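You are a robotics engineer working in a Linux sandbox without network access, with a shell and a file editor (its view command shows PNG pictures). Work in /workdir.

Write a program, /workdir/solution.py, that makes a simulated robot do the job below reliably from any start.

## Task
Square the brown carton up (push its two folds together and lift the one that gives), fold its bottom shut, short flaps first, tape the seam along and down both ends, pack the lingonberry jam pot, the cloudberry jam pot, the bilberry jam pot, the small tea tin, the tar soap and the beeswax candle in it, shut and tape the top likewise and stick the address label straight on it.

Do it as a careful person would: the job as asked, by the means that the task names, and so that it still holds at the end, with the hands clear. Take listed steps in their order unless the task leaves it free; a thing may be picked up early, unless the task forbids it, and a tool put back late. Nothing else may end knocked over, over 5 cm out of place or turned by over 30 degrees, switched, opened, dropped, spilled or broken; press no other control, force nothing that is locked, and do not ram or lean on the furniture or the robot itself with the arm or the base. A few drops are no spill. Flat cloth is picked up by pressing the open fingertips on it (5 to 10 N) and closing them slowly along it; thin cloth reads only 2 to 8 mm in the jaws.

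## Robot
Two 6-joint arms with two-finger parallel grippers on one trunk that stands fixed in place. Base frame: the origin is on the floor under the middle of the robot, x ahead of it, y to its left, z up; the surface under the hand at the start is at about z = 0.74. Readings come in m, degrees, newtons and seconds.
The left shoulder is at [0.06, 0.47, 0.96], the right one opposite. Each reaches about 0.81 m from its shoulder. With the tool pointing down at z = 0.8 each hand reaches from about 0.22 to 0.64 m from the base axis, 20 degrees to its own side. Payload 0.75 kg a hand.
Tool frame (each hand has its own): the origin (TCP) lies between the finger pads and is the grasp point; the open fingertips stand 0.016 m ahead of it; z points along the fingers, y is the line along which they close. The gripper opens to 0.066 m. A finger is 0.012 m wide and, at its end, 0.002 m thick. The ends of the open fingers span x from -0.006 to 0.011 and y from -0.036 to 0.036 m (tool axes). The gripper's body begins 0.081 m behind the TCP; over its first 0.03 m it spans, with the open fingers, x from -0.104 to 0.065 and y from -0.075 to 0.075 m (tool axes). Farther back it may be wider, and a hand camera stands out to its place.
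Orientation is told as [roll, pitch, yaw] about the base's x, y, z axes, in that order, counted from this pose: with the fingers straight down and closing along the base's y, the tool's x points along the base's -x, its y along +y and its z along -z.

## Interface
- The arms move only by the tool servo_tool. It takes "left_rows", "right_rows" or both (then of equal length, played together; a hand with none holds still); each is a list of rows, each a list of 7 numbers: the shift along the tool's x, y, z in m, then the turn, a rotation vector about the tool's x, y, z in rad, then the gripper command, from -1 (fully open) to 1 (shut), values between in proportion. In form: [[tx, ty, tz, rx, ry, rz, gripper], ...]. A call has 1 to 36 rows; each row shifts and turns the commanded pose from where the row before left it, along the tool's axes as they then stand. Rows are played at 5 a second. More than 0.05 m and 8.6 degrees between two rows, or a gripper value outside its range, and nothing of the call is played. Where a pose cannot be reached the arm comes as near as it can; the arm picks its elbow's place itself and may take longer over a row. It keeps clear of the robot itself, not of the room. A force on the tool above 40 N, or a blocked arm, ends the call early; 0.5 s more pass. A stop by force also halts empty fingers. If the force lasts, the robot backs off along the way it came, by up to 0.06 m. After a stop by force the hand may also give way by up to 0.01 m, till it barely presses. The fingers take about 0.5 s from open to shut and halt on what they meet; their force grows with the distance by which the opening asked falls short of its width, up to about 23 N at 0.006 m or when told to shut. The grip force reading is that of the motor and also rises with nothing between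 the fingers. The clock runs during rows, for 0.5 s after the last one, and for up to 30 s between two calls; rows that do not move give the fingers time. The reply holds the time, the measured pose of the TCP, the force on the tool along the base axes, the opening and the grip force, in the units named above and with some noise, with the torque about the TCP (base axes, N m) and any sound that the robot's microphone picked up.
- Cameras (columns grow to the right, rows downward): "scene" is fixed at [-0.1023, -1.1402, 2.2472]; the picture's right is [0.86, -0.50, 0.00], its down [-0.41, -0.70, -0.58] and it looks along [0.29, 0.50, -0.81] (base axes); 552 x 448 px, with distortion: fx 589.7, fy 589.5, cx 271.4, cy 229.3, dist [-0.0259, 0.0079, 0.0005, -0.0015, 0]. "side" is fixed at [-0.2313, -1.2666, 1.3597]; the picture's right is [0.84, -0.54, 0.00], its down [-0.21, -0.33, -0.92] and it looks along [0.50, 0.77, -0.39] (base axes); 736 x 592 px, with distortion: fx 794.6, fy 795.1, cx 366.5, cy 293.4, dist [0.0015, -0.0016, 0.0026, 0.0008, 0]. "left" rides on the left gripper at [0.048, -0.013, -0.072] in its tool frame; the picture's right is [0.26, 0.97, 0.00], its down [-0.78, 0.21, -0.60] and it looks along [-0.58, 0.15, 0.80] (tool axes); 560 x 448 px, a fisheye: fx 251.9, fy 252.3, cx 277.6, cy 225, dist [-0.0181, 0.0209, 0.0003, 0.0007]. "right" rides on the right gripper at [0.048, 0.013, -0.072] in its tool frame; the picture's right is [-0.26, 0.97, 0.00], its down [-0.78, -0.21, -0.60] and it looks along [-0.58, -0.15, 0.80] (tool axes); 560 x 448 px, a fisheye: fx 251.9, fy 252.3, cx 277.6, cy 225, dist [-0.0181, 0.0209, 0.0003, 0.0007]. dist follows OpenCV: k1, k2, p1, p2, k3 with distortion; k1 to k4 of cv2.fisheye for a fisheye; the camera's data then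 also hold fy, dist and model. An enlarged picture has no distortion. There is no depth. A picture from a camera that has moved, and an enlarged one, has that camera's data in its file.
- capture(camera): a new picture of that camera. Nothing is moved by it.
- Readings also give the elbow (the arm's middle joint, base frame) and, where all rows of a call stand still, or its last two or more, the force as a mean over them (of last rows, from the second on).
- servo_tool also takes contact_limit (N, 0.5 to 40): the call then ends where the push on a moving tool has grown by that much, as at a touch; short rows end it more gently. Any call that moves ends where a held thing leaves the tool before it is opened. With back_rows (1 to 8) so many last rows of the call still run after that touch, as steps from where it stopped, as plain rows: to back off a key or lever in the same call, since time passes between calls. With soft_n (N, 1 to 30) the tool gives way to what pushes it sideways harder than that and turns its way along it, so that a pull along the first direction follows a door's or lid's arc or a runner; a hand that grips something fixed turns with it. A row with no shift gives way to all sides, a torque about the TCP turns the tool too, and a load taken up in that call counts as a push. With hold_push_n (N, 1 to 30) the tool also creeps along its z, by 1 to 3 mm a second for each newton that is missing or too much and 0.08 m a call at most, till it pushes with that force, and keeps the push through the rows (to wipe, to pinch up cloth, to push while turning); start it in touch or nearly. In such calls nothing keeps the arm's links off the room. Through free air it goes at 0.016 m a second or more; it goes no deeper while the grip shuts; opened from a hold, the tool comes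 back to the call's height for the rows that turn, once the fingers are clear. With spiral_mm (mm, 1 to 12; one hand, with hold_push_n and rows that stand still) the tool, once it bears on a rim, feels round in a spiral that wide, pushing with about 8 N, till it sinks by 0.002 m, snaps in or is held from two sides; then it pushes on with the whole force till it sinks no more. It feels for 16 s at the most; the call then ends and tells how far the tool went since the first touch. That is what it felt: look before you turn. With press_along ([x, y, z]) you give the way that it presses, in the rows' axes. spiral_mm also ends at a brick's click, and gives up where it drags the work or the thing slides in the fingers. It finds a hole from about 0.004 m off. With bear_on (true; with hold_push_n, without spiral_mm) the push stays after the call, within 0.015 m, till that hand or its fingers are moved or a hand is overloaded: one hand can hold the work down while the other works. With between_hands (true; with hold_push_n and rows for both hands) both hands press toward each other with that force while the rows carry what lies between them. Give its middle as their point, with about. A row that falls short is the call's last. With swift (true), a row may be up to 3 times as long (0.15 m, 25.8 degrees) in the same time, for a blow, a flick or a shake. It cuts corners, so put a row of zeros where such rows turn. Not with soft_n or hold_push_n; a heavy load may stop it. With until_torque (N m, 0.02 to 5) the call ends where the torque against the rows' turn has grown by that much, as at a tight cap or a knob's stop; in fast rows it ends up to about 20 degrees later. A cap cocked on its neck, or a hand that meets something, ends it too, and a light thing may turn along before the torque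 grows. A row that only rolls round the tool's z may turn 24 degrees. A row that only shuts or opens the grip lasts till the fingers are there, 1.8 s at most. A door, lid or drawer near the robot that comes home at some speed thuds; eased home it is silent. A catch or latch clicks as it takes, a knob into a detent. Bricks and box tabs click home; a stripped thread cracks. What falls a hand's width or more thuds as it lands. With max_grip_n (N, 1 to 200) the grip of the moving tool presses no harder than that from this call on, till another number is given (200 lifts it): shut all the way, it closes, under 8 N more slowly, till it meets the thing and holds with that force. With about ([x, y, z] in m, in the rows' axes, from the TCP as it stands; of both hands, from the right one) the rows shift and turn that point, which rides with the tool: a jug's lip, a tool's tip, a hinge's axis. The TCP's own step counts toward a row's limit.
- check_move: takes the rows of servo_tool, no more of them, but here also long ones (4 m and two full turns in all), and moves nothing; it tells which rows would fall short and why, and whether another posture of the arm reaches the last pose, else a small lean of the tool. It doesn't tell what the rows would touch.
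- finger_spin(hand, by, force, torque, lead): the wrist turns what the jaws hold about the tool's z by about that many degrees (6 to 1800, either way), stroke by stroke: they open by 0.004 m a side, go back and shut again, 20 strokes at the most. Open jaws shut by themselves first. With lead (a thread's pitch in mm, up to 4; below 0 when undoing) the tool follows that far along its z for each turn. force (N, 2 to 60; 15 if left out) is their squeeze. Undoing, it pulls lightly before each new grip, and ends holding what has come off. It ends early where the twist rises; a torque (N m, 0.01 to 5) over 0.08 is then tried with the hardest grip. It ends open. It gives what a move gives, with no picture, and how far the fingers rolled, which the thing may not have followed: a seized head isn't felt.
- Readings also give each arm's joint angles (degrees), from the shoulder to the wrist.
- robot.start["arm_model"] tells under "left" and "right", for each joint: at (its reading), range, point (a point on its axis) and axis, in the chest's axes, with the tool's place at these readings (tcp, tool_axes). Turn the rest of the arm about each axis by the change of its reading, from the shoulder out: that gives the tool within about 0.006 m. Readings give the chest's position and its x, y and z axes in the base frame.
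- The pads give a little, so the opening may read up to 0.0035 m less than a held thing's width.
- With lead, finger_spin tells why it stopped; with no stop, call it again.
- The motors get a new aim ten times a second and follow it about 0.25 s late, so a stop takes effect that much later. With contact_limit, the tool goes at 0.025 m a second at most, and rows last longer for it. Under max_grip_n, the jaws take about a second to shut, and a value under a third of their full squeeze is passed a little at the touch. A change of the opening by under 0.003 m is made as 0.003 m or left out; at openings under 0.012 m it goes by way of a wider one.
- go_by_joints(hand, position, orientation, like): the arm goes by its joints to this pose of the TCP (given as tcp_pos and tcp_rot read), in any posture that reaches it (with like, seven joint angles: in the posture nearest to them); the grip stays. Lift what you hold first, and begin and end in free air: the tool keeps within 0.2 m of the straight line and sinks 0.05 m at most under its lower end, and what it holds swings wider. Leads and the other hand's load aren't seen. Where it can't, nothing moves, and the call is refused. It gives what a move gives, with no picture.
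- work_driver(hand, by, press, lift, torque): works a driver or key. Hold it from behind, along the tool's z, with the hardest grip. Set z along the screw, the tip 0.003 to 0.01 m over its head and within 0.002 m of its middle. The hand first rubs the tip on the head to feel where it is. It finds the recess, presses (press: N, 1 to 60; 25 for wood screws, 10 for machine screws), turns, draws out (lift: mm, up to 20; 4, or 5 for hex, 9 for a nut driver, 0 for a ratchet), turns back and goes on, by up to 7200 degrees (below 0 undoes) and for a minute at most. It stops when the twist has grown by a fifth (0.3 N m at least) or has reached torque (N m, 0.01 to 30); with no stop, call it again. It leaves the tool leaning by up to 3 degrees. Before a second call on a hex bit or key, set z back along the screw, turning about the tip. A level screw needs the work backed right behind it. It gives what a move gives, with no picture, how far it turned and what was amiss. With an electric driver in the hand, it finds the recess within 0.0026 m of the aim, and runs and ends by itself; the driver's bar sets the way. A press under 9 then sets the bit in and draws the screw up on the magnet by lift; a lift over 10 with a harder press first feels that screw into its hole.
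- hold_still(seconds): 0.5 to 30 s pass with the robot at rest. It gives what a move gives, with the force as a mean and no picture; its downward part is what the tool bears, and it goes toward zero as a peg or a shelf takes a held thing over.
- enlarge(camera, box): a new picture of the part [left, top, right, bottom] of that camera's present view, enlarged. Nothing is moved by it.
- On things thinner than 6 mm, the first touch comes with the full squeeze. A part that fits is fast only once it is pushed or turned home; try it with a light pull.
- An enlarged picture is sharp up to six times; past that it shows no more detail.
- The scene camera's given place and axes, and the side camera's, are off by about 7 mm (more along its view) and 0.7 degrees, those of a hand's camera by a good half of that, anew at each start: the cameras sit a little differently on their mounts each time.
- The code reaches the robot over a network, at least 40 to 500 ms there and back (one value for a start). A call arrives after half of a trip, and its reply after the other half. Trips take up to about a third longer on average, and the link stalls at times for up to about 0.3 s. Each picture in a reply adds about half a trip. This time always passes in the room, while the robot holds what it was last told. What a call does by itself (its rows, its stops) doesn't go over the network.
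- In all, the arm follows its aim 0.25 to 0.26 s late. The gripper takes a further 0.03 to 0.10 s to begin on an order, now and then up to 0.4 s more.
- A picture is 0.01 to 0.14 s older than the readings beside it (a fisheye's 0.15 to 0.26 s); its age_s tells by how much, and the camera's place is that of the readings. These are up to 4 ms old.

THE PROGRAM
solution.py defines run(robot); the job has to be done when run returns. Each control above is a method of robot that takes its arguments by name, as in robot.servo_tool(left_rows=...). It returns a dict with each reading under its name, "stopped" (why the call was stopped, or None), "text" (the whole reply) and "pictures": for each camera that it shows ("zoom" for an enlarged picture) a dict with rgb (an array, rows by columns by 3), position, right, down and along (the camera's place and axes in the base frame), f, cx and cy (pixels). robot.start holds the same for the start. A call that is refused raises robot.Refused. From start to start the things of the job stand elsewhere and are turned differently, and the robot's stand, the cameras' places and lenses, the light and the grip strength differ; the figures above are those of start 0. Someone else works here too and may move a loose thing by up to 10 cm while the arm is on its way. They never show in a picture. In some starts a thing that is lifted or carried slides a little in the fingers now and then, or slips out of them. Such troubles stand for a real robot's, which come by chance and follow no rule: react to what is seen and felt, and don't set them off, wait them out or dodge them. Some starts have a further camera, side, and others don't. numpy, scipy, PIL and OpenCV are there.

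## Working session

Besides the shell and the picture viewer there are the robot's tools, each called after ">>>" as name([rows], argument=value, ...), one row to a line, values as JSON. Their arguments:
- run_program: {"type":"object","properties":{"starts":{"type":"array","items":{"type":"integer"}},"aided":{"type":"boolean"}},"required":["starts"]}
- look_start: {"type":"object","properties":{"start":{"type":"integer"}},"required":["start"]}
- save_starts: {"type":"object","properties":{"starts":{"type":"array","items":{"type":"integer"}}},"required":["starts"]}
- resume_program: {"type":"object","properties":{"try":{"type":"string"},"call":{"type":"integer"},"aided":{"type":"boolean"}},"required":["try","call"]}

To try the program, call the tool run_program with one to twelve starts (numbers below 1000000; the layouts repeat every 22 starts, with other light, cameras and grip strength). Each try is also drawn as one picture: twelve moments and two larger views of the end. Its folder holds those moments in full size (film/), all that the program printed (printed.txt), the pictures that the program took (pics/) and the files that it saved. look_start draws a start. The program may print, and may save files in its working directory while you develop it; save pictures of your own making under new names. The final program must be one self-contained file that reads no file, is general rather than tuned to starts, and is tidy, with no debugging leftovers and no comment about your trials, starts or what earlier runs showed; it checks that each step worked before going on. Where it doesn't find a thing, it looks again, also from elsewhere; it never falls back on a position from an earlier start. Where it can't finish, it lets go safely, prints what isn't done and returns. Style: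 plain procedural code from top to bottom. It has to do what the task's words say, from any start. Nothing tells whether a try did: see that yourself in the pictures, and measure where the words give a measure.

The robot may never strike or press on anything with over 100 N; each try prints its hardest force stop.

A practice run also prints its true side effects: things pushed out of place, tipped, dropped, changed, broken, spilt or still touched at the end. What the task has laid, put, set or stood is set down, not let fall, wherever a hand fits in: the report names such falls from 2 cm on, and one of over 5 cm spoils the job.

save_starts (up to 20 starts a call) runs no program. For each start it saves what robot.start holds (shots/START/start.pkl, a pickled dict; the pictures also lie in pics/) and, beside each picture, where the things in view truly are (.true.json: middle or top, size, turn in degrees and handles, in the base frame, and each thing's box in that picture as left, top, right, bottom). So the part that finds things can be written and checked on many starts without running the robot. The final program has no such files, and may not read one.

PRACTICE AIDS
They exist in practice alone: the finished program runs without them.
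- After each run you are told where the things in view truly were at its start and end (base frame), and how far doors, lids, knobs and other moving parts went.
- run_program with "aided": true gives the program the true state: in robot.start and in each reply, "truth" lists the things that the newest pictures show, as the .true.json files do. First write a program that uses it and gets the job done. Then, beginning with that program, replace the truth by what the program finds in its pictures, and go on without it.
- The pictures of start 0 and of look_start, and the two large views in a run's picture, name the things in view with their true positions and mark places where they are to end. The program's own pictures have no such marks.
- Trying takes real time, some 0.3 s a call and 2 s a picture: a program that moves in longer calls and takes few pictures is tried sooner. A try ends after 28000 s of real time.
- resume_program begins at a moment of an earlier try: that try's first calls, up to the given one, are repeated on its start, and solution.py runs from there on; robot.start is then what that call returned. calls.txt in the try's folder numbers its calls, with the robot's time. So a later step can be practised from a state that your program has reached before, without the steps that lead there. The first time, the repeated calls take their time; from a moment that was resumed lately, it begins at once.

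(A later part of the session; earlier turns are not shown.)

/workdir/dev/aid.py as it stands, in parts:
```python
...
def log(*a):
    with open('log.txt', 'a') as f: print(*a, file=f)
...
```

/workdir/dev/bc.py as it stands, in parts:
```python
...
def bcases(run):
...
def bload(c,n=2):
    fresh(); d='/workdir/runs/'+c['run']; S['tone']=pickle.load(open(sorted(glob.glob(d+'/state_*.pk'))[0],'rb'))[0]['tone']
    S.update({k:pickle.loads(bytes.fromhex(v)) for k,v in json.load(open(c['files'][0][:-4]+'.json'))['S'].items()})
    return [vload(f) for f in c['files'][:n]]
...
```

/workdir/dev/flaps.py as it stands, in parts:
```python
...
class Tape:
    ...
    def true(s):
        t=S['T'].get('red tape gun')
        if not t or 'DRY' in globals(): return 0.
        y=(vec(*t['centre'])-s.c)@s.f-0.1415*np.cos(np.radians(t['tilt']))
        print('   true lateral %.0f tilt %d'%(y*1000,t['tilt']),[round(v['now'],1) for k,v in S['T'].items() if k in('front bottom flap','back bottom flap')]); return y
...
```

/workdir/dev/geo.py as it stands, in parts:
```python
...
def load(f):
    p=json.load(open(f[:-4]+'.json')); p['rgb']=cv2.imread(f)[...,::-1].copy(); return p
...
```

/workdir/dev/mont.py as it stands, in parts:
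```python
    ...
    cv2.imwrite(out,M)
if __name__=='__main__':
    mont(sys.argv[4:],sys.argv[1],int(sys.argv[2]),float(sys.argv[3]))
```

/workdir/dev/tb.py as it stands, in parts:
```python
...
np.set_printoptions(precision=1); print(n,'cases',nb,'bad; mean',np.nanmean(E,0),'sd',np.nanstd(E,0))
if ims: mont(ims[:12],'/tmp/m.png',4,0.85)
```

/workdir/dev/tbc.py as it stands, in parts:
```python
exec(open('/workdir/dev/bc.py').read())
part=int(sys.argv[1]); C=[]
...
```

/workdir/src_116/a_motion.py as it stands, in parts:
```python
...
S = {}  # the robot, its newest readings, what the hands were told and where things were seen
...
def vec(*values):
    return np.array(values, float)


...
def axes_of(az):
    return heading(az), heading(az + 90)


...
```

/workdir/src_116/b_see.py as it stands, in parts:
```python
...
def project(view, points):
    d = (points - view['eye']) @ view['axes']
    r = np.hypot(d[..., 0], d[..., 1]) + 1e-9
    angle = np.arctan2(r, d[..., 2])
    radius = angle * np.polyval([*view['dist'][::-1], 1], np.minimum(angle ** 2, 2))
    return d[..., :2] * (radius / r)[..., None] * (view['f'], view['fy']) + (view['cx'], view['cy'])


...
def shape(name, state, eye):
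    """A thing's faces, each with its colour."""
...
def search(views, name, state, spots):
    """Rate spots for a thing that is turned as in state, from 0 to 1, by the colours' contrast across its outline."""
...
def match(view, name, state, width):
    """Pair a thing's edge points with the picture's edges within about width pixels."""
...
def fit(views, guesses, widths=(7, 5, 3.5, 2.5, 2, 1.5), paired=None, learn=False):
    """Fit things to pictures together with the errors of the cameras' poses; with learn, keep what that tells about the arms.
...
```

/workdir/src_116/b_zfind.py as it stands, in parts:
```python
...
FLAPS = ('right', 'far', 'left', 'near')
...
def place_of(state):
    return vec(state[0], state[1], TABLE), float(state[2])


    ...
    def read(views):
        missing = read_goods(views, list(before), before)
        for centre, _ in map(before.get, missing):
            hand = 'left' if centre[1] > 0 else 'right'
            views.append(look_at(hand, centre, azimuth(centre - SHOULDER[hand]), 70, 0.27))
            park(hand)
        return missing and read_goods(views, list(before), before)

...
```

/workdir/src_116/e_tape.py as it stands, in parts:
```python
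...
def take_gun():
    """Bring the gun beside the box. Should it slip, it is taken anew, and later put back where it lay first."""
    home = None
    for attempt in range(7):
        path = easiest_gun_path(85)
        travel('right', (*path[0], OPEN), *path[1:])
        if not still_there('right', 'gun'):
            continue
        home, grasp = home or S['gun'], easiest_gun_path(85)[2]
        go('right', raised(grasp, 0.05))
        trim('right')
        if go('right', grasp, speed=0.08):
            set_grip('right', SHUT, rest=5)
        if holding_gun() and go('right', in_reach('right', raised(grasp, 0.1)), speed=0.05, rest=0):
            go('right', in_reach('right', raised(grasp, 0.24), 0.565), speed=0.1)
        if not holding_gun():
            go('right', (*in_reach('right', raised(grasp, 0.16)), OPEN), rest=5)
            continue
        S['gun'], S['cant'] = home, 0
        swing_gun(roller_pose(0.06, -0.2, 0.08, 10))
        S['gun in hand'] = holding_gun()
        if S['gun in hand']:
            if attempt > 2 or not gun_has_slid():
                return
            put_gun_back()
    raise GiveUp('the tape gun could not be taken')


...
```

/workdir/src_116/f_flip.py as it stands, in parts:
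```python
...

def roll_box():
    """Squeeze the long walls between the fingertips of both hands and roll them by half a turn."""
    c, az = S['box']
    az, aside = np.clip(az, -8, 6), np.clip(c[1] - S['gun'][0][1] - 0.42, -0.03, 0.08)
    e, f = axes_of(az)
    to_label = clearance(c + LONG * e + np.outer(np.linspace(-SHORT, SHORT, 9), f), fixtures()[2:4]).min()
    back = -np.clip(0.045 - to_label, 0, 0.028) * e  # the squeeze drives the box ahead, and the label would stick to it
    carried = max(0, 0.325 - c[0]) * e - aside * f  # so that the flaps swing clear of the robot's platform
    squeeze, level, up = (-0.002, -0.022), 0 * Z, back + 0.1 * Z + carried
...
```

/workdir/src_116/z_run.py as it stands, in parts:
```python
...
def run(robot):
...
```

```bash
cd /workdir && cat > dev/tp.py <<'EOF'
# rectified views of tape: top + near wall after taping, and near wall after the flip
exec(open('/workdir/dev/bc.py').read())
def rect(v,origin,du,dv,nu,nv):
    P=origin+np.arange(nu)[None,:,None]*du+np.arange(nv)[:,None,None]*dv
    uv=project(v,P.reshape(-1,3)).reshape(nv,nu,2).astype(np.float32)
    return cv2.remap(v['rgb'][...,::-1],uv[...,0],uv[...,1],cv2.INTER_CUBIC)
def strips(run):
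    out=[]
    for c in bcases(run):
        site=c['site'].split(':')[1]
        if site not in('put_gun_back','roll_box'): continue
        V=bload(c); ang=[90,*(S['flaps'][k] for k in FLAPS)]
        s=fit(V,{'box':vec(*c['true'],c['az'],*ang)})['box'][0]; p,az=place_of(s); e,f=axes_of(az); H=S['crease']; k=0.0015
        top=rect(V[0],p+H*Z+0.12*e+0.045*f,-k*f,-k*e,60,152)
        walls=[rect(v,p+H*Z-0.108*e+0.045*f,-k*f,-k*Z,60,70) for v in V]
        out.append(np.vstack([top*(site!='roll_box')]+walls))
    im=np.hstack(out+[np.zeros((292,60,3),np.uint8)]*(3-len(out))+[np.full((292,4,3),255,np.uint8)]).copy(); cv2.putText(im,run[:3]+':'+run.split('start')[1],(60,70),0,.42,(0,255,255),1); return im
if __name__=='__main__':
    R=[os.path.basename(d) for r in sys.argv[1:] for d in sorted(glob.glob(f'/workdir/runs/{r}_start*'))]
    I=[strips(r) for r in R]; I+=[0*I[0]]*(-len(I)%8)
    cv2.imwrite('/tmp/m.png',np.vstack([np.hstack(I[i:i+8]) for i in range(0,len(I),8)]))
EOF
python3 dev/tp.py 114 115 116
```

```text
(no output)
```

View /tmp/m.png

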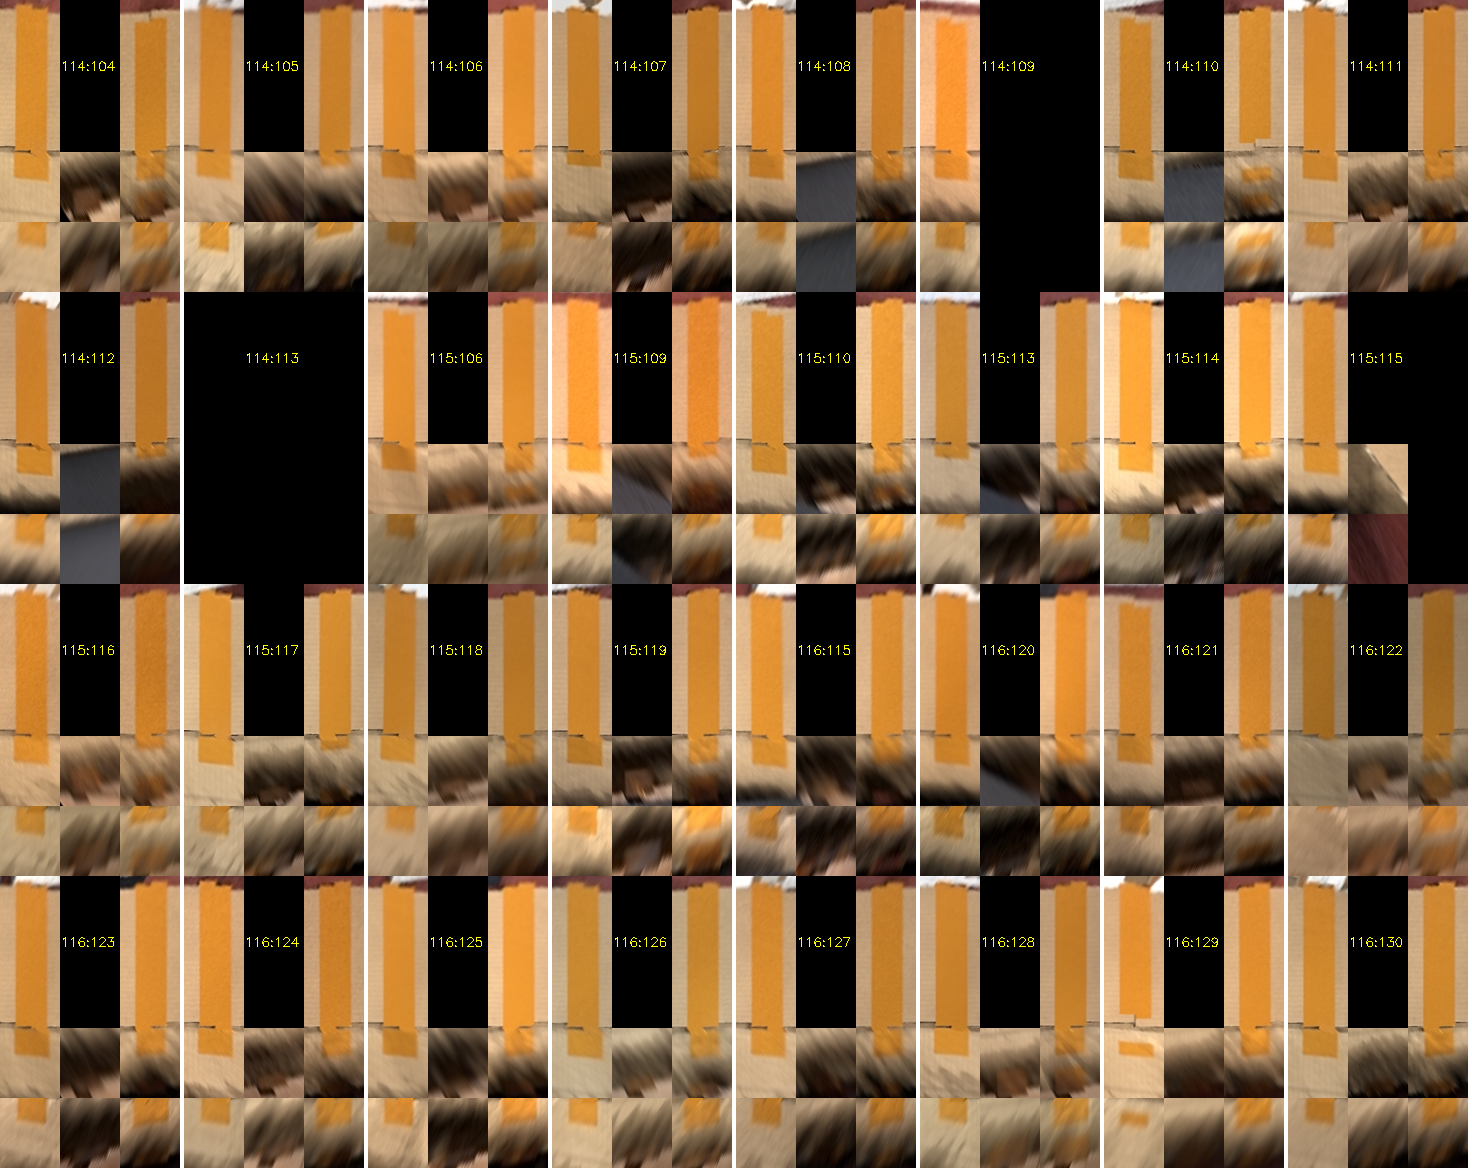

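```bash
cd /workdir; cat > dev/ts.py <<'EOF'
# sounds per taping
import glob,re,sys,os
for r in sys.argv[1:]:
  for d in sorted(glob.glob(f'/workdir/runs/{r}_start*' if '_' not in r else f'/workdir/runs/{r}')):
    t=open(d+'/log.txt').read()
    for k,seg in enumerate(re.split(r'==== *',t)):
        if not seg.startswith(('tape_seam','x_')): continue
        L=seg.split('\n'); o=[]
        for i,l in enumerate(L):
            m=re.search(r"heard: ([a-z, ]*)",l)
            if m and ('rip' in m[1] or 'snap' in m[1]):
                fn=re.search(r't\d+ (?:T )?(\w+):',L[i+1])[1]; nxt=re.search(r'\[ *(-?\d+)\. +(-?\d+)\. +(-?\d+)\.\]',L[i+2])
                s=m[1].replace('snap','S').replace('rip','').replace(', ','+')
                o.append(s+{'press_on_wall':'W','press_down':'','cut_tape':'C'}.get(fn,fn[:6])+(nxt[3 if fn!='press_down' else 1] if nxt else ''))
            if re.match(r'wall -?1 False',l): o.append('x')
        print(os.path.basename(d).replace('_start',':'),' '.join(o))
EOF
python3 dev/ts.py 114 115 116
```

```text
114:104 x W-12 85 65 42 30 14 -10 -23 -49 -60 -80 -91 W-16 SC
114:104 W-30 S+85 78 66 39 25 12 -13 -25 -50 -60 -94 W-15 SC
114:105 W-14 84 64 50 24 11 -14 -27 -39 -60 -74 -98 W-12 SC
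114:105 W-14 86 66 52 40 14 1 -12 -38 -50 -72 -83 -116 W-14 SC
114:106 x W-11 85 66 38 26 15 -12 -23 -37 -58 -81 -94 W-15 SC
114:106 W-15 89 72 43 29 17 3 -23 -34 -58 -69 -82 W-14 SC
114:107 W-15 84 66 52 24 11 -2 -27 -44 -59 -71 -97 W-14 SC
114:107 W-15 88 69 56 41 16 2 -9 -35 -44 -69 -81 -115 W-13 SC
114:108 W-15 83 63 50 36 12 -2 -27 -40 -62 -74 -87 W-14 SC
114:108 x W-12 86 68 51 39 26 -1 -11 -26 -46 -61 -84 -98 W-15 SC
114:109 W-14 S+83 61 48 35 9 -5 -16 -38 -51 -75 -88 W-12 SC
114:110 W-16 S+66 45 30 16 3 -23 -34 -48 -66 -95 W-14 SC
114:110 W-15 84 68 40 26 14 -1 -22 -41 -57 -68 -92 S+W-15 SC
114:111 W-17 85 64 50 37 12 -1 -27 -36 -60 -74 -99 W-15 SC
114:111 W-13 89 80 66 52 26 12 -1 -26 -38 -61 -75 -106 W-14 SC
114:112 W-15 85 64 52 26 14 -1 -25 -37 -61 -74 -96 W-12 SC
114:112 x W-13 88 70 57 28 14 2 -23 -34 -58 -70 -95 W-10 C SC
115:106 x W-10 S+86 67 41 26 13 0 -24 -44 -56 -81 -93 W-14 SC
115:106 W-14 86 70 55 43 16 2 -11 -34 -47 -60 -83 -94 W-13 SC
115:109 W-15 85 77 62 49 23 10 -15 -27 -39 -61 -74 -99 W-14 SC
115:109 W-14 84 78 51 36 25 -2 -14 -26 -48 -62 -86 -98 W-15 SC
115:110 x W-12 S+82 62 50 25 12 -0 -24 -36 -60 -72 -87 W-13 SC
115:110 W-14 87 69 55 40 15 1 -11 -35 -47 -60 -84 -116 W-13 SC
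115:113 W-16 84 66 52 38 11 -1 -13 -38 -49 -71 -82 -109 W-14 SC
115:113 W-15 86 72 41 29 15 -11 -21 -34 -59 -71 -95 W-13 SC
115:114 x W-13 84 64 37 26 11 -1 -26 -38 -61 -74 -99 W-13 SC
115:114 x W-12 85 81 52 38 26 0 -13 -25 -49 -60 -83 -96 W-13 SC
115:115 W-15 82 62 48 22 9 -12 -24 -49 -63 -75 -100 W-14 SC
115:116 W-15 83 64 50 25 12 -2 -27 -39 -60 -73 -96 W-13 SC
115:116 W-15 86 68 42 28 14 1 -23 -35 -59 -71 -94 W-19 SC
115:117 W-15 86 80 53 40 26 12 -11 -25 -44 -57 -84 -96 W-14 SC
115:117 W-15 85 81 55 39 27 1 -12 -35 -47 -60 -82 -97 W-14 SC
115:118 W-16 86 66 51 25 11 -2 -25 -46 -58 -72 -97 W-13 SC
115:118 W-15 88 71 57 42 16 2 -12 -33 -47 -59 -82 -117 W-14 SC
115:119 x W-14 82 60 47 33 8 -3 -18 -39 -65 -92 W-15 SC
115:119 x W-13 84 78 61 34 22 -2 -15 -26 -51 -63 -88 W-14 SC
116:115 W-15 83 74 46 35 21 7 -18 -30 -50 -62 -90 W-15 SC
116:115 W-16 85 65 53 39 11 -1 -14 -37 -49 -72 -85 -117 W-14 SC
116:120 W-15 83 68 38 25 11 -2 -26 -38 -61 -74 -98 W-12 SC
116:120 W-14 86 70 55 42 27 3 -11 -34 -43 -71 -81 -94 W-14 SC
116:121 W-15 S+87 66 39 25 12 -0 -25 -36 -59 -71 -97 W-14 SC
116:121 W-15 85 82 56 41 28 2 -11 -23 -47 -58 -84 -95 W-13 SC
116:122 W-14 89 67 51 34 8 -4 -17 -41 -52 -75 -88 W4 SC
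116:122 W-14 88 71 58 29 17 3 -20 -33 -56 -68 -81 -104 W-14 SC
116:123 W-15 84 61 48 33 10 -3 -29 -39 -53 -77 -90 W-15 SC
116:123 W-16 84 63 51 24 11 -3 -27 -39 -63 -75 -108 W-13 SC
116:124 W-16 84 63 49 35 11 -2 -28 -41 -64 -76 -88 W-13 SC
116:124 W-15 84 78 53 35 25 11 -13 -26 -52 -63 -87 W-14 SC
116:125 W-15 86 67 40 28 16 -11 -24 -37 -60 -80 -92 W-12 SC
116:125 W-14 88 72 58 44 18 4 -8 -33 -43 -68 -79 -114 W-14 SC
116:126 W-14 85 65 50 24 12 -1 -25 -38 -62 -73 -95 W-13 SC
116:126 W-14 85 67 54 39 26 1 -11 -36 -48 -59 -83 -95 W-14 SC
116:127 W-16 84 63 50 24 12 -12 -24 -38 -62 -75 -98 W-15 SC
116:127 W-16 85 80 52 38 26 0 -11 -37 -49 -61 -84 -96 W-14 SC
116:128 x W-12 88 68 53 40 27 1 -12 -31 -59 -78 -98 W-14 SC
116:128 W-15 86 81 55 40 28 2 -12 -25 -48 -59 -82 -96 W-14 SC
116:129 x W-13 64 44 30 19 -7 -20 -44 -53 -78 -90 S+W-15 SC
116:129 x W-12 88 70 55 30 16 2 -22 -32 -57 -69 -92 W-16 SC
116:130 W-15 84 63 49 25 11 -2 -28 -41 -63 -72 -96 W-13 SC
116:130 W-16 87 71 53 38 14 2 -13 -35 -47 -71 -84 -115 W-14 SC
```

```bash
cd /workdir && cp solution.py /tmp/sol_116.py && python3 - <<'EOF'
import json,glob
for f in sorted(glob.glob('/workdir/shots/[0-9]/pics/*side*.true.json')+glob.glob('/workdir/shots/[0-9]/*side*.true.json'))[:3]:
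    T=json.load(open(f)); T=T if isinstance(T,list) else T.get('things',T)
    print(f,[ (t['name']) for t in T][:30])
EOF
cat > solution.py <<'EOF'
import numpy as np, cv2
def run(robot):
    for cam in ('scene','side'):
        p=robot.start['pictures'].get(cam)
        if p is None: continue
        d=np.array([0.72,-0.36,0.87])-p['position']; z=d@p['along']; u,v=p['cx']+p['f']*(d@p['right'])/z,p['cy']+p['f']*(d@p['down'])/z; r=p['f']*0.27/z
        h,w=p['rgb'].shape[:2]
        im=robot.enlarge(camera=cam,box=[int(max(0,u-r)),int(max(0,v-r*.8)),int(min(w,u+r)),int(min(h,v+r*.8))])['pictures']['zoom']['rgb']
        cv2.imwrite(cam+'.png',im[...,::-1])
    raise RuntimeError('probe only')
EOF
```

```text
/workdir/shots/0/pics/000_side.true.json ['lingonberry jam pot', 'brown carton inside', 'cloudberry jam pot', 'bilberry jam pot', 'small tea tin', 'tar soap', 'beeswax candle', 'address label', 'brown carton left bottom flap', 'brown carton front bottom flap', 'brown carton left wall', 'brown carton back bottom flap', 'brown carton back wall', 'brown carton left top flap', 'brown carton right bottom flap', 'brown carton front top flap']
/workdir/shots/1/pics/000_side.true.json ['brown carton', 'lingonberry jam pot', 'brown carton inside', 'cloudberry jam pot', 'bilberry jam pot', 'small tea tin', 'tar soap', 'beeswax candle', 'address label', 'brown carton front bottom flap', 'brown carton left bottom flap', 'brown carton back bottom flap', 'brown carton left wall', 'brown carton back wall', 'brown carton right bottom flap', 'brown carton right wall']
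/workdir/shots/2/pics/000_side.true.json ['brown carton', 'lingonberry jam pot', 'brown carton inside', 'cloudberry jam pot', 'bilberry jam pot', 'small tea tin', 'tar soap', 'beeswax candle', 'address label', 'label feeder', 'brown carton back bottom flap', 'brown carton front bottom flap', 'brown carton left bottom flap', 'brown carton right bottom flap', 'red tape gun', 'brown carton back wall']
```

>>> run_program(starts=[0], aided=true)

```text
start 0: the program crashed; ended at 1 s after 2 calls; force stops 0; side effects: none; picture: runs/117_start0/film.png
truly, at the start (base frame, m): lingonberry jam pot middle [0.489, -0.037, 0.771], turned 61.0 degrees; brown carton inside top [0.466, -0.408, 0.818], turned -84.0 degrees; cloudberry jam pot middle [0.441, 0.077, 0.771], turned 95.0 degrees; bilberry jam pot middle [0.554, -0.177, 0.771], turned 4.0 degrees; small tea tin middle [0.429, -0.203, 0.774], turned 118.0 degrees; tar soap middle [0.326, 0.108, 0.753], turned 143.0 degrees; beeswax candle middle [0.387, -0.046, 0.769], turned 60.0 degrees; address label middle [0.599, -0.046, 0.815], turned -94.0 degrees; brown carton left bottom flap middle [0.423, -0.383, 0.748], turned to 0.0 degrees (shut 90.0, open 0.0); brown carton front bottom flap middle [0.422, -0.413, 0.742], turned to 0.0 degrees (shut 90.0, open 0.0); brown carton left wall middle [0.505, -0.374, 0.748], turned to 2.0 degrees (shut 90.0, open 0.0); brown carton back bottom flap middle [0.437, -0.562, 0.751], turned to 0.0 degrees (shut 90.0, open 0.0); brown carton back wall middle [0.523, -0.553, 0.751], turned to 178.0 degrees (shut 90.0, open 0.0); brown carton left top flap middle [0.587, -0.366, 0.748], turned to 0.0 degrees (shut 90.0, open 0.0); brown carton right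 bottom flap middle [0.444, -0.592, 0.744], turned to -0.0 degrees (shut 90.0, open 0.0); brown carton front top flap middle [0.594, -0.396, 0.742], turned to 0.0 degrees (shut 90.0, open 0.0)
truly, at the end (base frame, m): lingonberry jam pot middle [0.489, -0.037, 0.771], turned 61.0 degrees; brown carton inside top [0.466, -0.408, 0.818], turned -84.0 degrees; cloudberry jam pot middle [0.441, 0.077, 0.771], turned 95.0 degrees; bilberry jam pot middle [0.554, -0.177, 0.771], turned 4.0 degrees; small tea tin middle [0.429, -0.203, 0.774], turned 118.0 degrees; tar soap middle [0.326, 0.108, 0.753], turned 143.0 degrees; beeswax candle middle [0.387, -0.046, 0.769], turned 60.0 degrees; address label middle [0.599, -0.046, 0.815], turned -94.0 degrees; brown carton left bottom flap middle [0.423, -0.383, 0.748], turned to 0.0 degrees (shut 90.0, open 0.0); brown carton front bottom flap middle [0.422, -0.413, 0.742], turned to 0.0 degrees (shut 90.0, open 0.0); brown carton left wall middle [0.505, -0.374, 0.748], turned to 2.0 degrees (shut 90.0, open 0.0); brown carton back bottom flap middle [0.437, -0.562, 0.751], turned to 0.0 degrees (shut 90.0, open 0.0); brown carton back wall middle [0.523, -0.553, 0.751], turned to 178.0 degrees (shut 90.0, open 0.0); brown carton left top flap middle [0.587, -0.366, 0.748], turned to 0.0 degrees (shut 90.0, open 0.0); brown carton right bottom flap middle [0.444, -0.592, 0.744], turned to -0.0 degrees (shut 90.0, open 0.0); brown carton front top flap middle [0.594, -0.396, 0.742], turned to 0.0 degrees (shut 90.0, open 0.0)
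truly, parts that move: brown carton left bottom flap turns from 90 (shut) to 0 (open) degrees: 0 at the start, 0 to 0 on the way, 0 at the end; brown carton front bottom flap turns from 90 (shut) to 0 (open) degrees: 0 at the start, 0 to 0 on the way, 0 at the end; brown carton left wall turns from 90 (shut) to 0 (open) degrees: 2 at the start, 2 to 2 on the way, 2 at the end; brown carton back bottom flap turns from 90 (shut) to 0 (open) degrees: 0 at the start, 0 to 0 on the way, 0 at the end; brown carton back wall turns from 90 (shut) to 0 (open) degrees: 178 at the start, 178 to 178 on the way, 178 at the end; brown carton left top flap turns from 90 (shut) to 0 (open) degrees: 0 at the start, 0 to 0 on the way, 0 at the end; brown carton right bottom flap turns from 90 (shut) to 0 (open) degrees: -0 at the start, -0 to -0 on the way, -0 at the end; brown carton front top flap turns from 90 (shut) to 0 (open) degrees: 0 at the start, 0 to 0 on the way, 0 at the end
Traceback (most recent call last):
  File "solution.py", line 10, in run
    raise RuntimeError('probe only')
RuntimeError: probe only
```

```bash
cd /workdir; ls; wc -l src/*; cat src/e_tape.py
```

```text
__pycache__
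dev
pics
runs
shots
solution.py
src
src_085
src_086
src_091
src_092
src_094
src_095
src_098
src_113
src_115
src_116
start0
v
   324 src/a_motion.py
   315 src/b_see.py
   356 src/b_zfind.py
   415 src/c_goods.py
   497 src/d_carton.py
   266 src/e_tape.py
    90 src/f_flip.py
   157 src/g_label.py
    41 src/z_run.py
  2461 total
# ---------------------------------------------------------------- taping

GUN_GRIP, GUN_ROLLER = vec(-0.054, -0.0175, -0.008), vec(0.1455, -0.0535, -0.031)  # in the gun's axes, from its middle
GUN_HEIGHT = 0.029
GUN_IN_HAND = pointing(0, 52, 180)  # the gun swivels in the fingers till its handle rests on the gripper


def gun_grasp(pitch, twist=0):
    middle, az = S['gun']
    return middle + GUN_HEIGHT * Z + turn(Z, az) @ GUN_GRIP, pointing(az + twist, pitch, 180)


def easiest_gun_path(pitch):
    """The way down to the gun's handle, turned as little as the wrist allows."""
    grips = [gun_grasp(pitch, twist) for twist in (0, -2, 2, -4, 4, -6, 6, -8, 8)]
    paths = [[in_reach('right', raised(grip, 0.16)), raised(grip, 0.08), grip] for grip in grips]
    return max(paths, key=lambda path: min(best_posture('right', path)[0], 1))


def holding_gun():
    return S['grip']['right'] == SHUT and 0.014 < gap('right') < 0.03


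def gun_has_slid():
    """A handle that has slid through the fingers looks narrower to the hand's camera. The gun then hangs askew."""
    view = look('right')
    width = np.median((view['tint'][120:200, 200:420, 0] > 0.8).sum(axis=1)) / view['f']
    log('   handle', width)
    return width < 0.255


def take_gun():
    """Bring the gun beside the box. Should it slip, it is taken anew, and later put back where it lay first."""
    home = None
    for attempt in range(7):
        path = easiest_gun_path(85)
        travel('right', (*path[0], OPEN), *path[1:])
        if not still_there('right', 'gun'):
            continue
        home, grasp = home or S['gun'], easiest_gun_path(85)[2]
        go('right', raised(grasp, 0.05))
        trim('right')
        if go('right', grasp, speed=0.08):
            set_grip('right', SHUT, rest=5)
        if holding_gun() and go('right', in_reach('right', raised(grasp, 0.1)), speed=0.05, rest=0):
            go('right', in_reach('right', raised(grasp, 0.24), 0.565), speed=0.1)
        if not holding_gun():
            go('right', (*in_reach('right', raised(grasp, 0.16)), OPEN), rest=5)
            continue
        S['gun'], S['cant'] = home, 0
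        swing_gun(roller_pose(0.06, -0.2, 0.08, 10))
        S['gun in hand'] = holding_gun()
        if S['gun in hand']:
            if attempt > 2 or not gun_has_slid():
                return
            put_gun_back()
    raise GiveUp('the tape gun could not be taken')


def swing_gun(pose):
    """Carry the gun to a pose by turning the wrist's joints evenly, which keeps the gun hanging."""
    for _ in range(3):
        start, q0 = S['aim']['right'], joints('right')
        q1 = min(postures('right', *pose[:2])[1], key=lambda q: abs(q[4] - q0[4]))
        w0, w1 = (p - WRIST_TO_TCP * R[:, 2] for p, R, *_ in (start, pose))
        ways = []
        for s in np.linspace(0.1, 0.9, 9):
            w, q = w0 + s * (w1 - w0), q0 + s * (q1 - q0)
            R = pose_of('right', np.r_[postures('right', w - WRIST_TO_TCP * Z, STRAIGHT_DOWN)[1][0][:3], q[3:]])[1]
            ways.append((w + WRIST_TO_TCP * R[:, 2], R))
        if go('right', *ways, pose, speed=0.15, rate=32):
            return
    raise GiveUp('the tape gun could not be carried')


def put_gun_back():
    path = easiest_gun_path(75)
    swing_gun(in_reach('right', raised(path[2], 0.22), 0.565))
    go('right', path[1], speed=0.08)
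    trim('right', free=Z)
    go('right', raised(path[2], 0.01), speed=0.05)
    set_grip('right', OPEN)
    lift_off('right', 0.15)
    S['gun in hand'] = False


def roller_pose(along, across, up, lean):
    """The hand's pose that has the roller's middle at a place over the seam, with the gun leaning back by lean."""
    c, az = S['box']
    e, f = axes_of(az)
    x, y = sloping(e, lean - 90), sloping(e, lean)
    G = turn(e, S['cant']) @ np.c_[x, y, np.cross(x, y)]
    roller = c + along * e + across * f + (S['crease'] + 0.002 + up) * Z
    return roller + G @ (GUN_GRIP - GUN_ROLLER), G @ GUN_IN_HAND


def roller_place():
    """Where the readings put the roller: along the seam, left of it and over the lid."""
    (p, R), (c, az) = tool('right'), S['box']
    return (p + R @ GUN_IN_HAND.T @ (GUN_ROLLER - GUN_GRIP) - c - (S['crease'] + 0.002) * Z) @ turn(Z, az)


def settle_gun(pose, times=2, speed=0.05):
    for _ in range(times):
        if go('right', pose, speed=speed, rate=20):
            trim('right')


def ripped():
    """How often tape was heard to come off the roll since the last asking."""
    count, S['heard'] = S['heard'].count('rip'), ''
    return count


def press_on_wall(side, left, up, lean, steps):
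    """Push the roller against an end wall, left of the seam, and draw it to the right till the tape takes.

    The gun gives in the fingers, so the push goes on for some steps after the hand has begun to lag."""
    e, lags, touched = heading(S['box'][1]), [], 0
    settle_gun(roller_pose(side * (LONG + 0.036), left, up, lean))
    free_bias = S['bias']['right'].copy()
    peek_roller()
    ripped()
    for along in side * np.arange(LONG + 0.024, LONG - 0.05, -0.005):
        stopped = not go('right', roller_pose(along, left, up, lean), speed=0.03)
        if ripped():
            return True
        lags.append(side * (tool('right')[0] - S['aim']['right'][0]) @ e)
        touched += bool(touched or lags[-1] > min(lags) + 0.0035)
        if stopped or touched > steps or (not touched and side * along < LONG - 0.022):
            break
        trim('right', free=e, gain=0.6)
    peek_roller()
    for across in left - 0.007 * np.arange(1, 7) if touched and not stopped else ():
        stopped = not go('right', roller_pose(along, across, up, lean), speed=0.03)
        if ripped():
            return True
        if stopped:
            break
    peek_roller()
    S['bias']['right'] = free_bias
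    go('right', roller_pose(side * (LONG + 0.04), roller_place()[1], up, lean), speed=0.05)
    return False


def tape_wall(side, left, lean):
    """A gun that has swivelled in the fingers has its roller farther right than the readings say."""
    for farther, up, steps in ((0, -0.016, 5), (0.032, -0.014, 6), (0.06, -0.016, 6), (0.004, -0.023, 7), (0.036, -0.023, 7),
                               (0.004, -0.006, 7), (0.05, -0.006, 7)):
        if not holding_gun():
            break
        taken = press_on_wall(side, left + farther, up + 0.004 * (side < 0), lean, steps)
        peek_roller()
        log('wall', side, taken, lean, farther)
        if taken:
            return
    raise GiveUp('the tape does not take on an end wall')


def find_seam(along, left, push):
    """Press the roller on the lid, left of the seam, and draw it to the right till the tape takes.

    Pressed and drawn to the left, the gun would swivel in the fingers."""
    f = heading(S['box'][1] + 90)
    for onward, farther in ((0, 0), (0.005, 0.025), (0.011, 0.005), (0.011, 0.05)):
        settle_gun(roller_pose(along - onward, left + farther, 0.03, 10))
        ripped()
        press_down('right', push, 0 * Z, rest=10)
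        peek_roller()
        sunk = min(roller_place()[2] - 0.008, -0.002)
        for step in range(11 if holding_gun() else 0):
            press_down('right', push, -0.005 * f)
            if ripped():
                log('   top found', step, (roller_place() * 1000).round())
                return
            if roller_place()[2] < sunk:  # it has rolled over the box's end
                along *= 0.78
                break
        let_up('right', 0.03)
    raise GiveUp('the tape does not take on the seam')


def roll_along(to, push):
    """Roll over the lid with a steady push till the tape has taken at to. Where it doesn't, seek the seam anew."""
    e = heading(S['box'][1])
    for _ in range(6):
        press_down('right', push, 0 * Z, rest=6)
        along, left, level = roller_place()
        taken, up, track = along, level, [1, along]
        while along > taken - 0.032 and not (along < -0.085 and up < level - 0.007):
            press_down('right', push, -0.012 * e, speed=0.04)
            (along, across, up), count = roller_place(), ripped()
            log('   top at', (roller_place() * 1000).round(), count)
            taken, left = (along, across) if count else (taken, left)
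            if taken < to:
                return
            track.append(along)
            if along > track[-3] - 0.008:  # something is in its way
                break
            trim('right', free=e, gain=0.4)
        if taken < to + 0.012:
            return
        peek_roller()
        let_up('right', 0.03)
        find_seam(max(taken - 0.025, -0.096), left + 0.02, push)
        if roller_place()[0] < to:
            return
    raise GiveUp('the tape does not take all along the seam')


def cut_tape():
    """Tip the gun forward on the near wall till its blade cuts, and draw it away."""
    wall, across, up = roller_place()
    for off in (0.007, 0.001, -0.005):
        go('right', *[roller_pose(wall - off - out, across, up - 0.012, lean) for lean, out in ((45, 0), (32, 0), (24, 0.002), (16, 0.001))],
           roller_pose(wall - 0.04, across, -0.03, 25), speed=0.04, rate=15)
        log('cut low', 'snap' in S['heard'])
        go('right', roller_pose(wall - 0.04, across, 0.07, 15), speed=0.06, rate=20)
        log('cut', 'snap' in S['heard'])
        if 'snap' in S['heard']:
            return
        go('right', roller_pose(wall - 0.04, across, up - 0.012, 45), speed=0.06, rate=20)
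    raise GiveUp('the tape is not cut')


def shows_tape(height):
    """Look whether there is tape over the box's middle at that height."""
    c, az = S['box']
    view = look_at('right', c + height / 2 * Z, az + 45, 60, 0.34)
    points = c + height * Z + grid(np.arange(-0.06, 0.061, 0.01), np.arange(-0.06, 0.061, 0.005)) @ axes_of(az)
    return pixels(in_sight(view, 'orange'), project(view, points)).mean() > 0.12


def tape_seam():
    """Tape up the far wall, along the seam and down the near wall, while the left hand keeps the flaps down."""
    height, f = S['crease'], heading(S['box'][1] + 90)
    take_gun()
    lean = next(a for a in range(8, 60) if postures('right', *roller_pose(LONG + 0.02, 0, -0.02, a))[0] < 0.563)
    go('right', roller_pose(LONG + 0.02, -0.04, 0.07, lean + 8))
    settle_gun(roller_pose(LONG + 0.036, 0.008, 0.04, lean + 6), times=1, speed=0.1)
    tape_wall(1, 0.008, lean)
    wall, across, _ = roller_place()
    log('wall at', wall - LONG, across)
    go('right', roller_pose(wall + 0.012, across, 0, 15), roller_pose(wall + 0.006, across, 0.034, 12), speed=0.04, rate=15)
    find_seam(0.082, across + 0.005, 4)
    peek_roller()
    roll_along(0.028, 4)
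    peek_roller()
    move_hold(height, -0.04, -0.052)
    roll_along(-0.086, 3)
    peek_roller()
    along, across, _ = roller_place()
    let_up('right', 0.045)
    move_hold(height, -0.015, 0.005)
    go('right', roller_pose(along - 0.03, across, 0.04, 10), speed=0.05)
    S['cant'] = -8  # keeps the wrist from straightening during the cut
    settle_gun(roller_pose(-LONG - 0.036, across + 0.012, 0.03, 61), times=1)
    tape_wall(-1, across + 0.012, 61)
    cut_tape()
    let_up('left', 0.08)
    shift('left', 0.05 * Z + 0.1 * f)
    go('right', roller_pose(-0.05, -0.2, 0.07, 10))
    put_gun_back()
    find_box(**ALL_SHUT)
    if max(S['flaps']['left'], S['flaps']['right']) < 65 or not shows_tape(height):
        raise GiveUp('the tape does not hold the flaps down')
```

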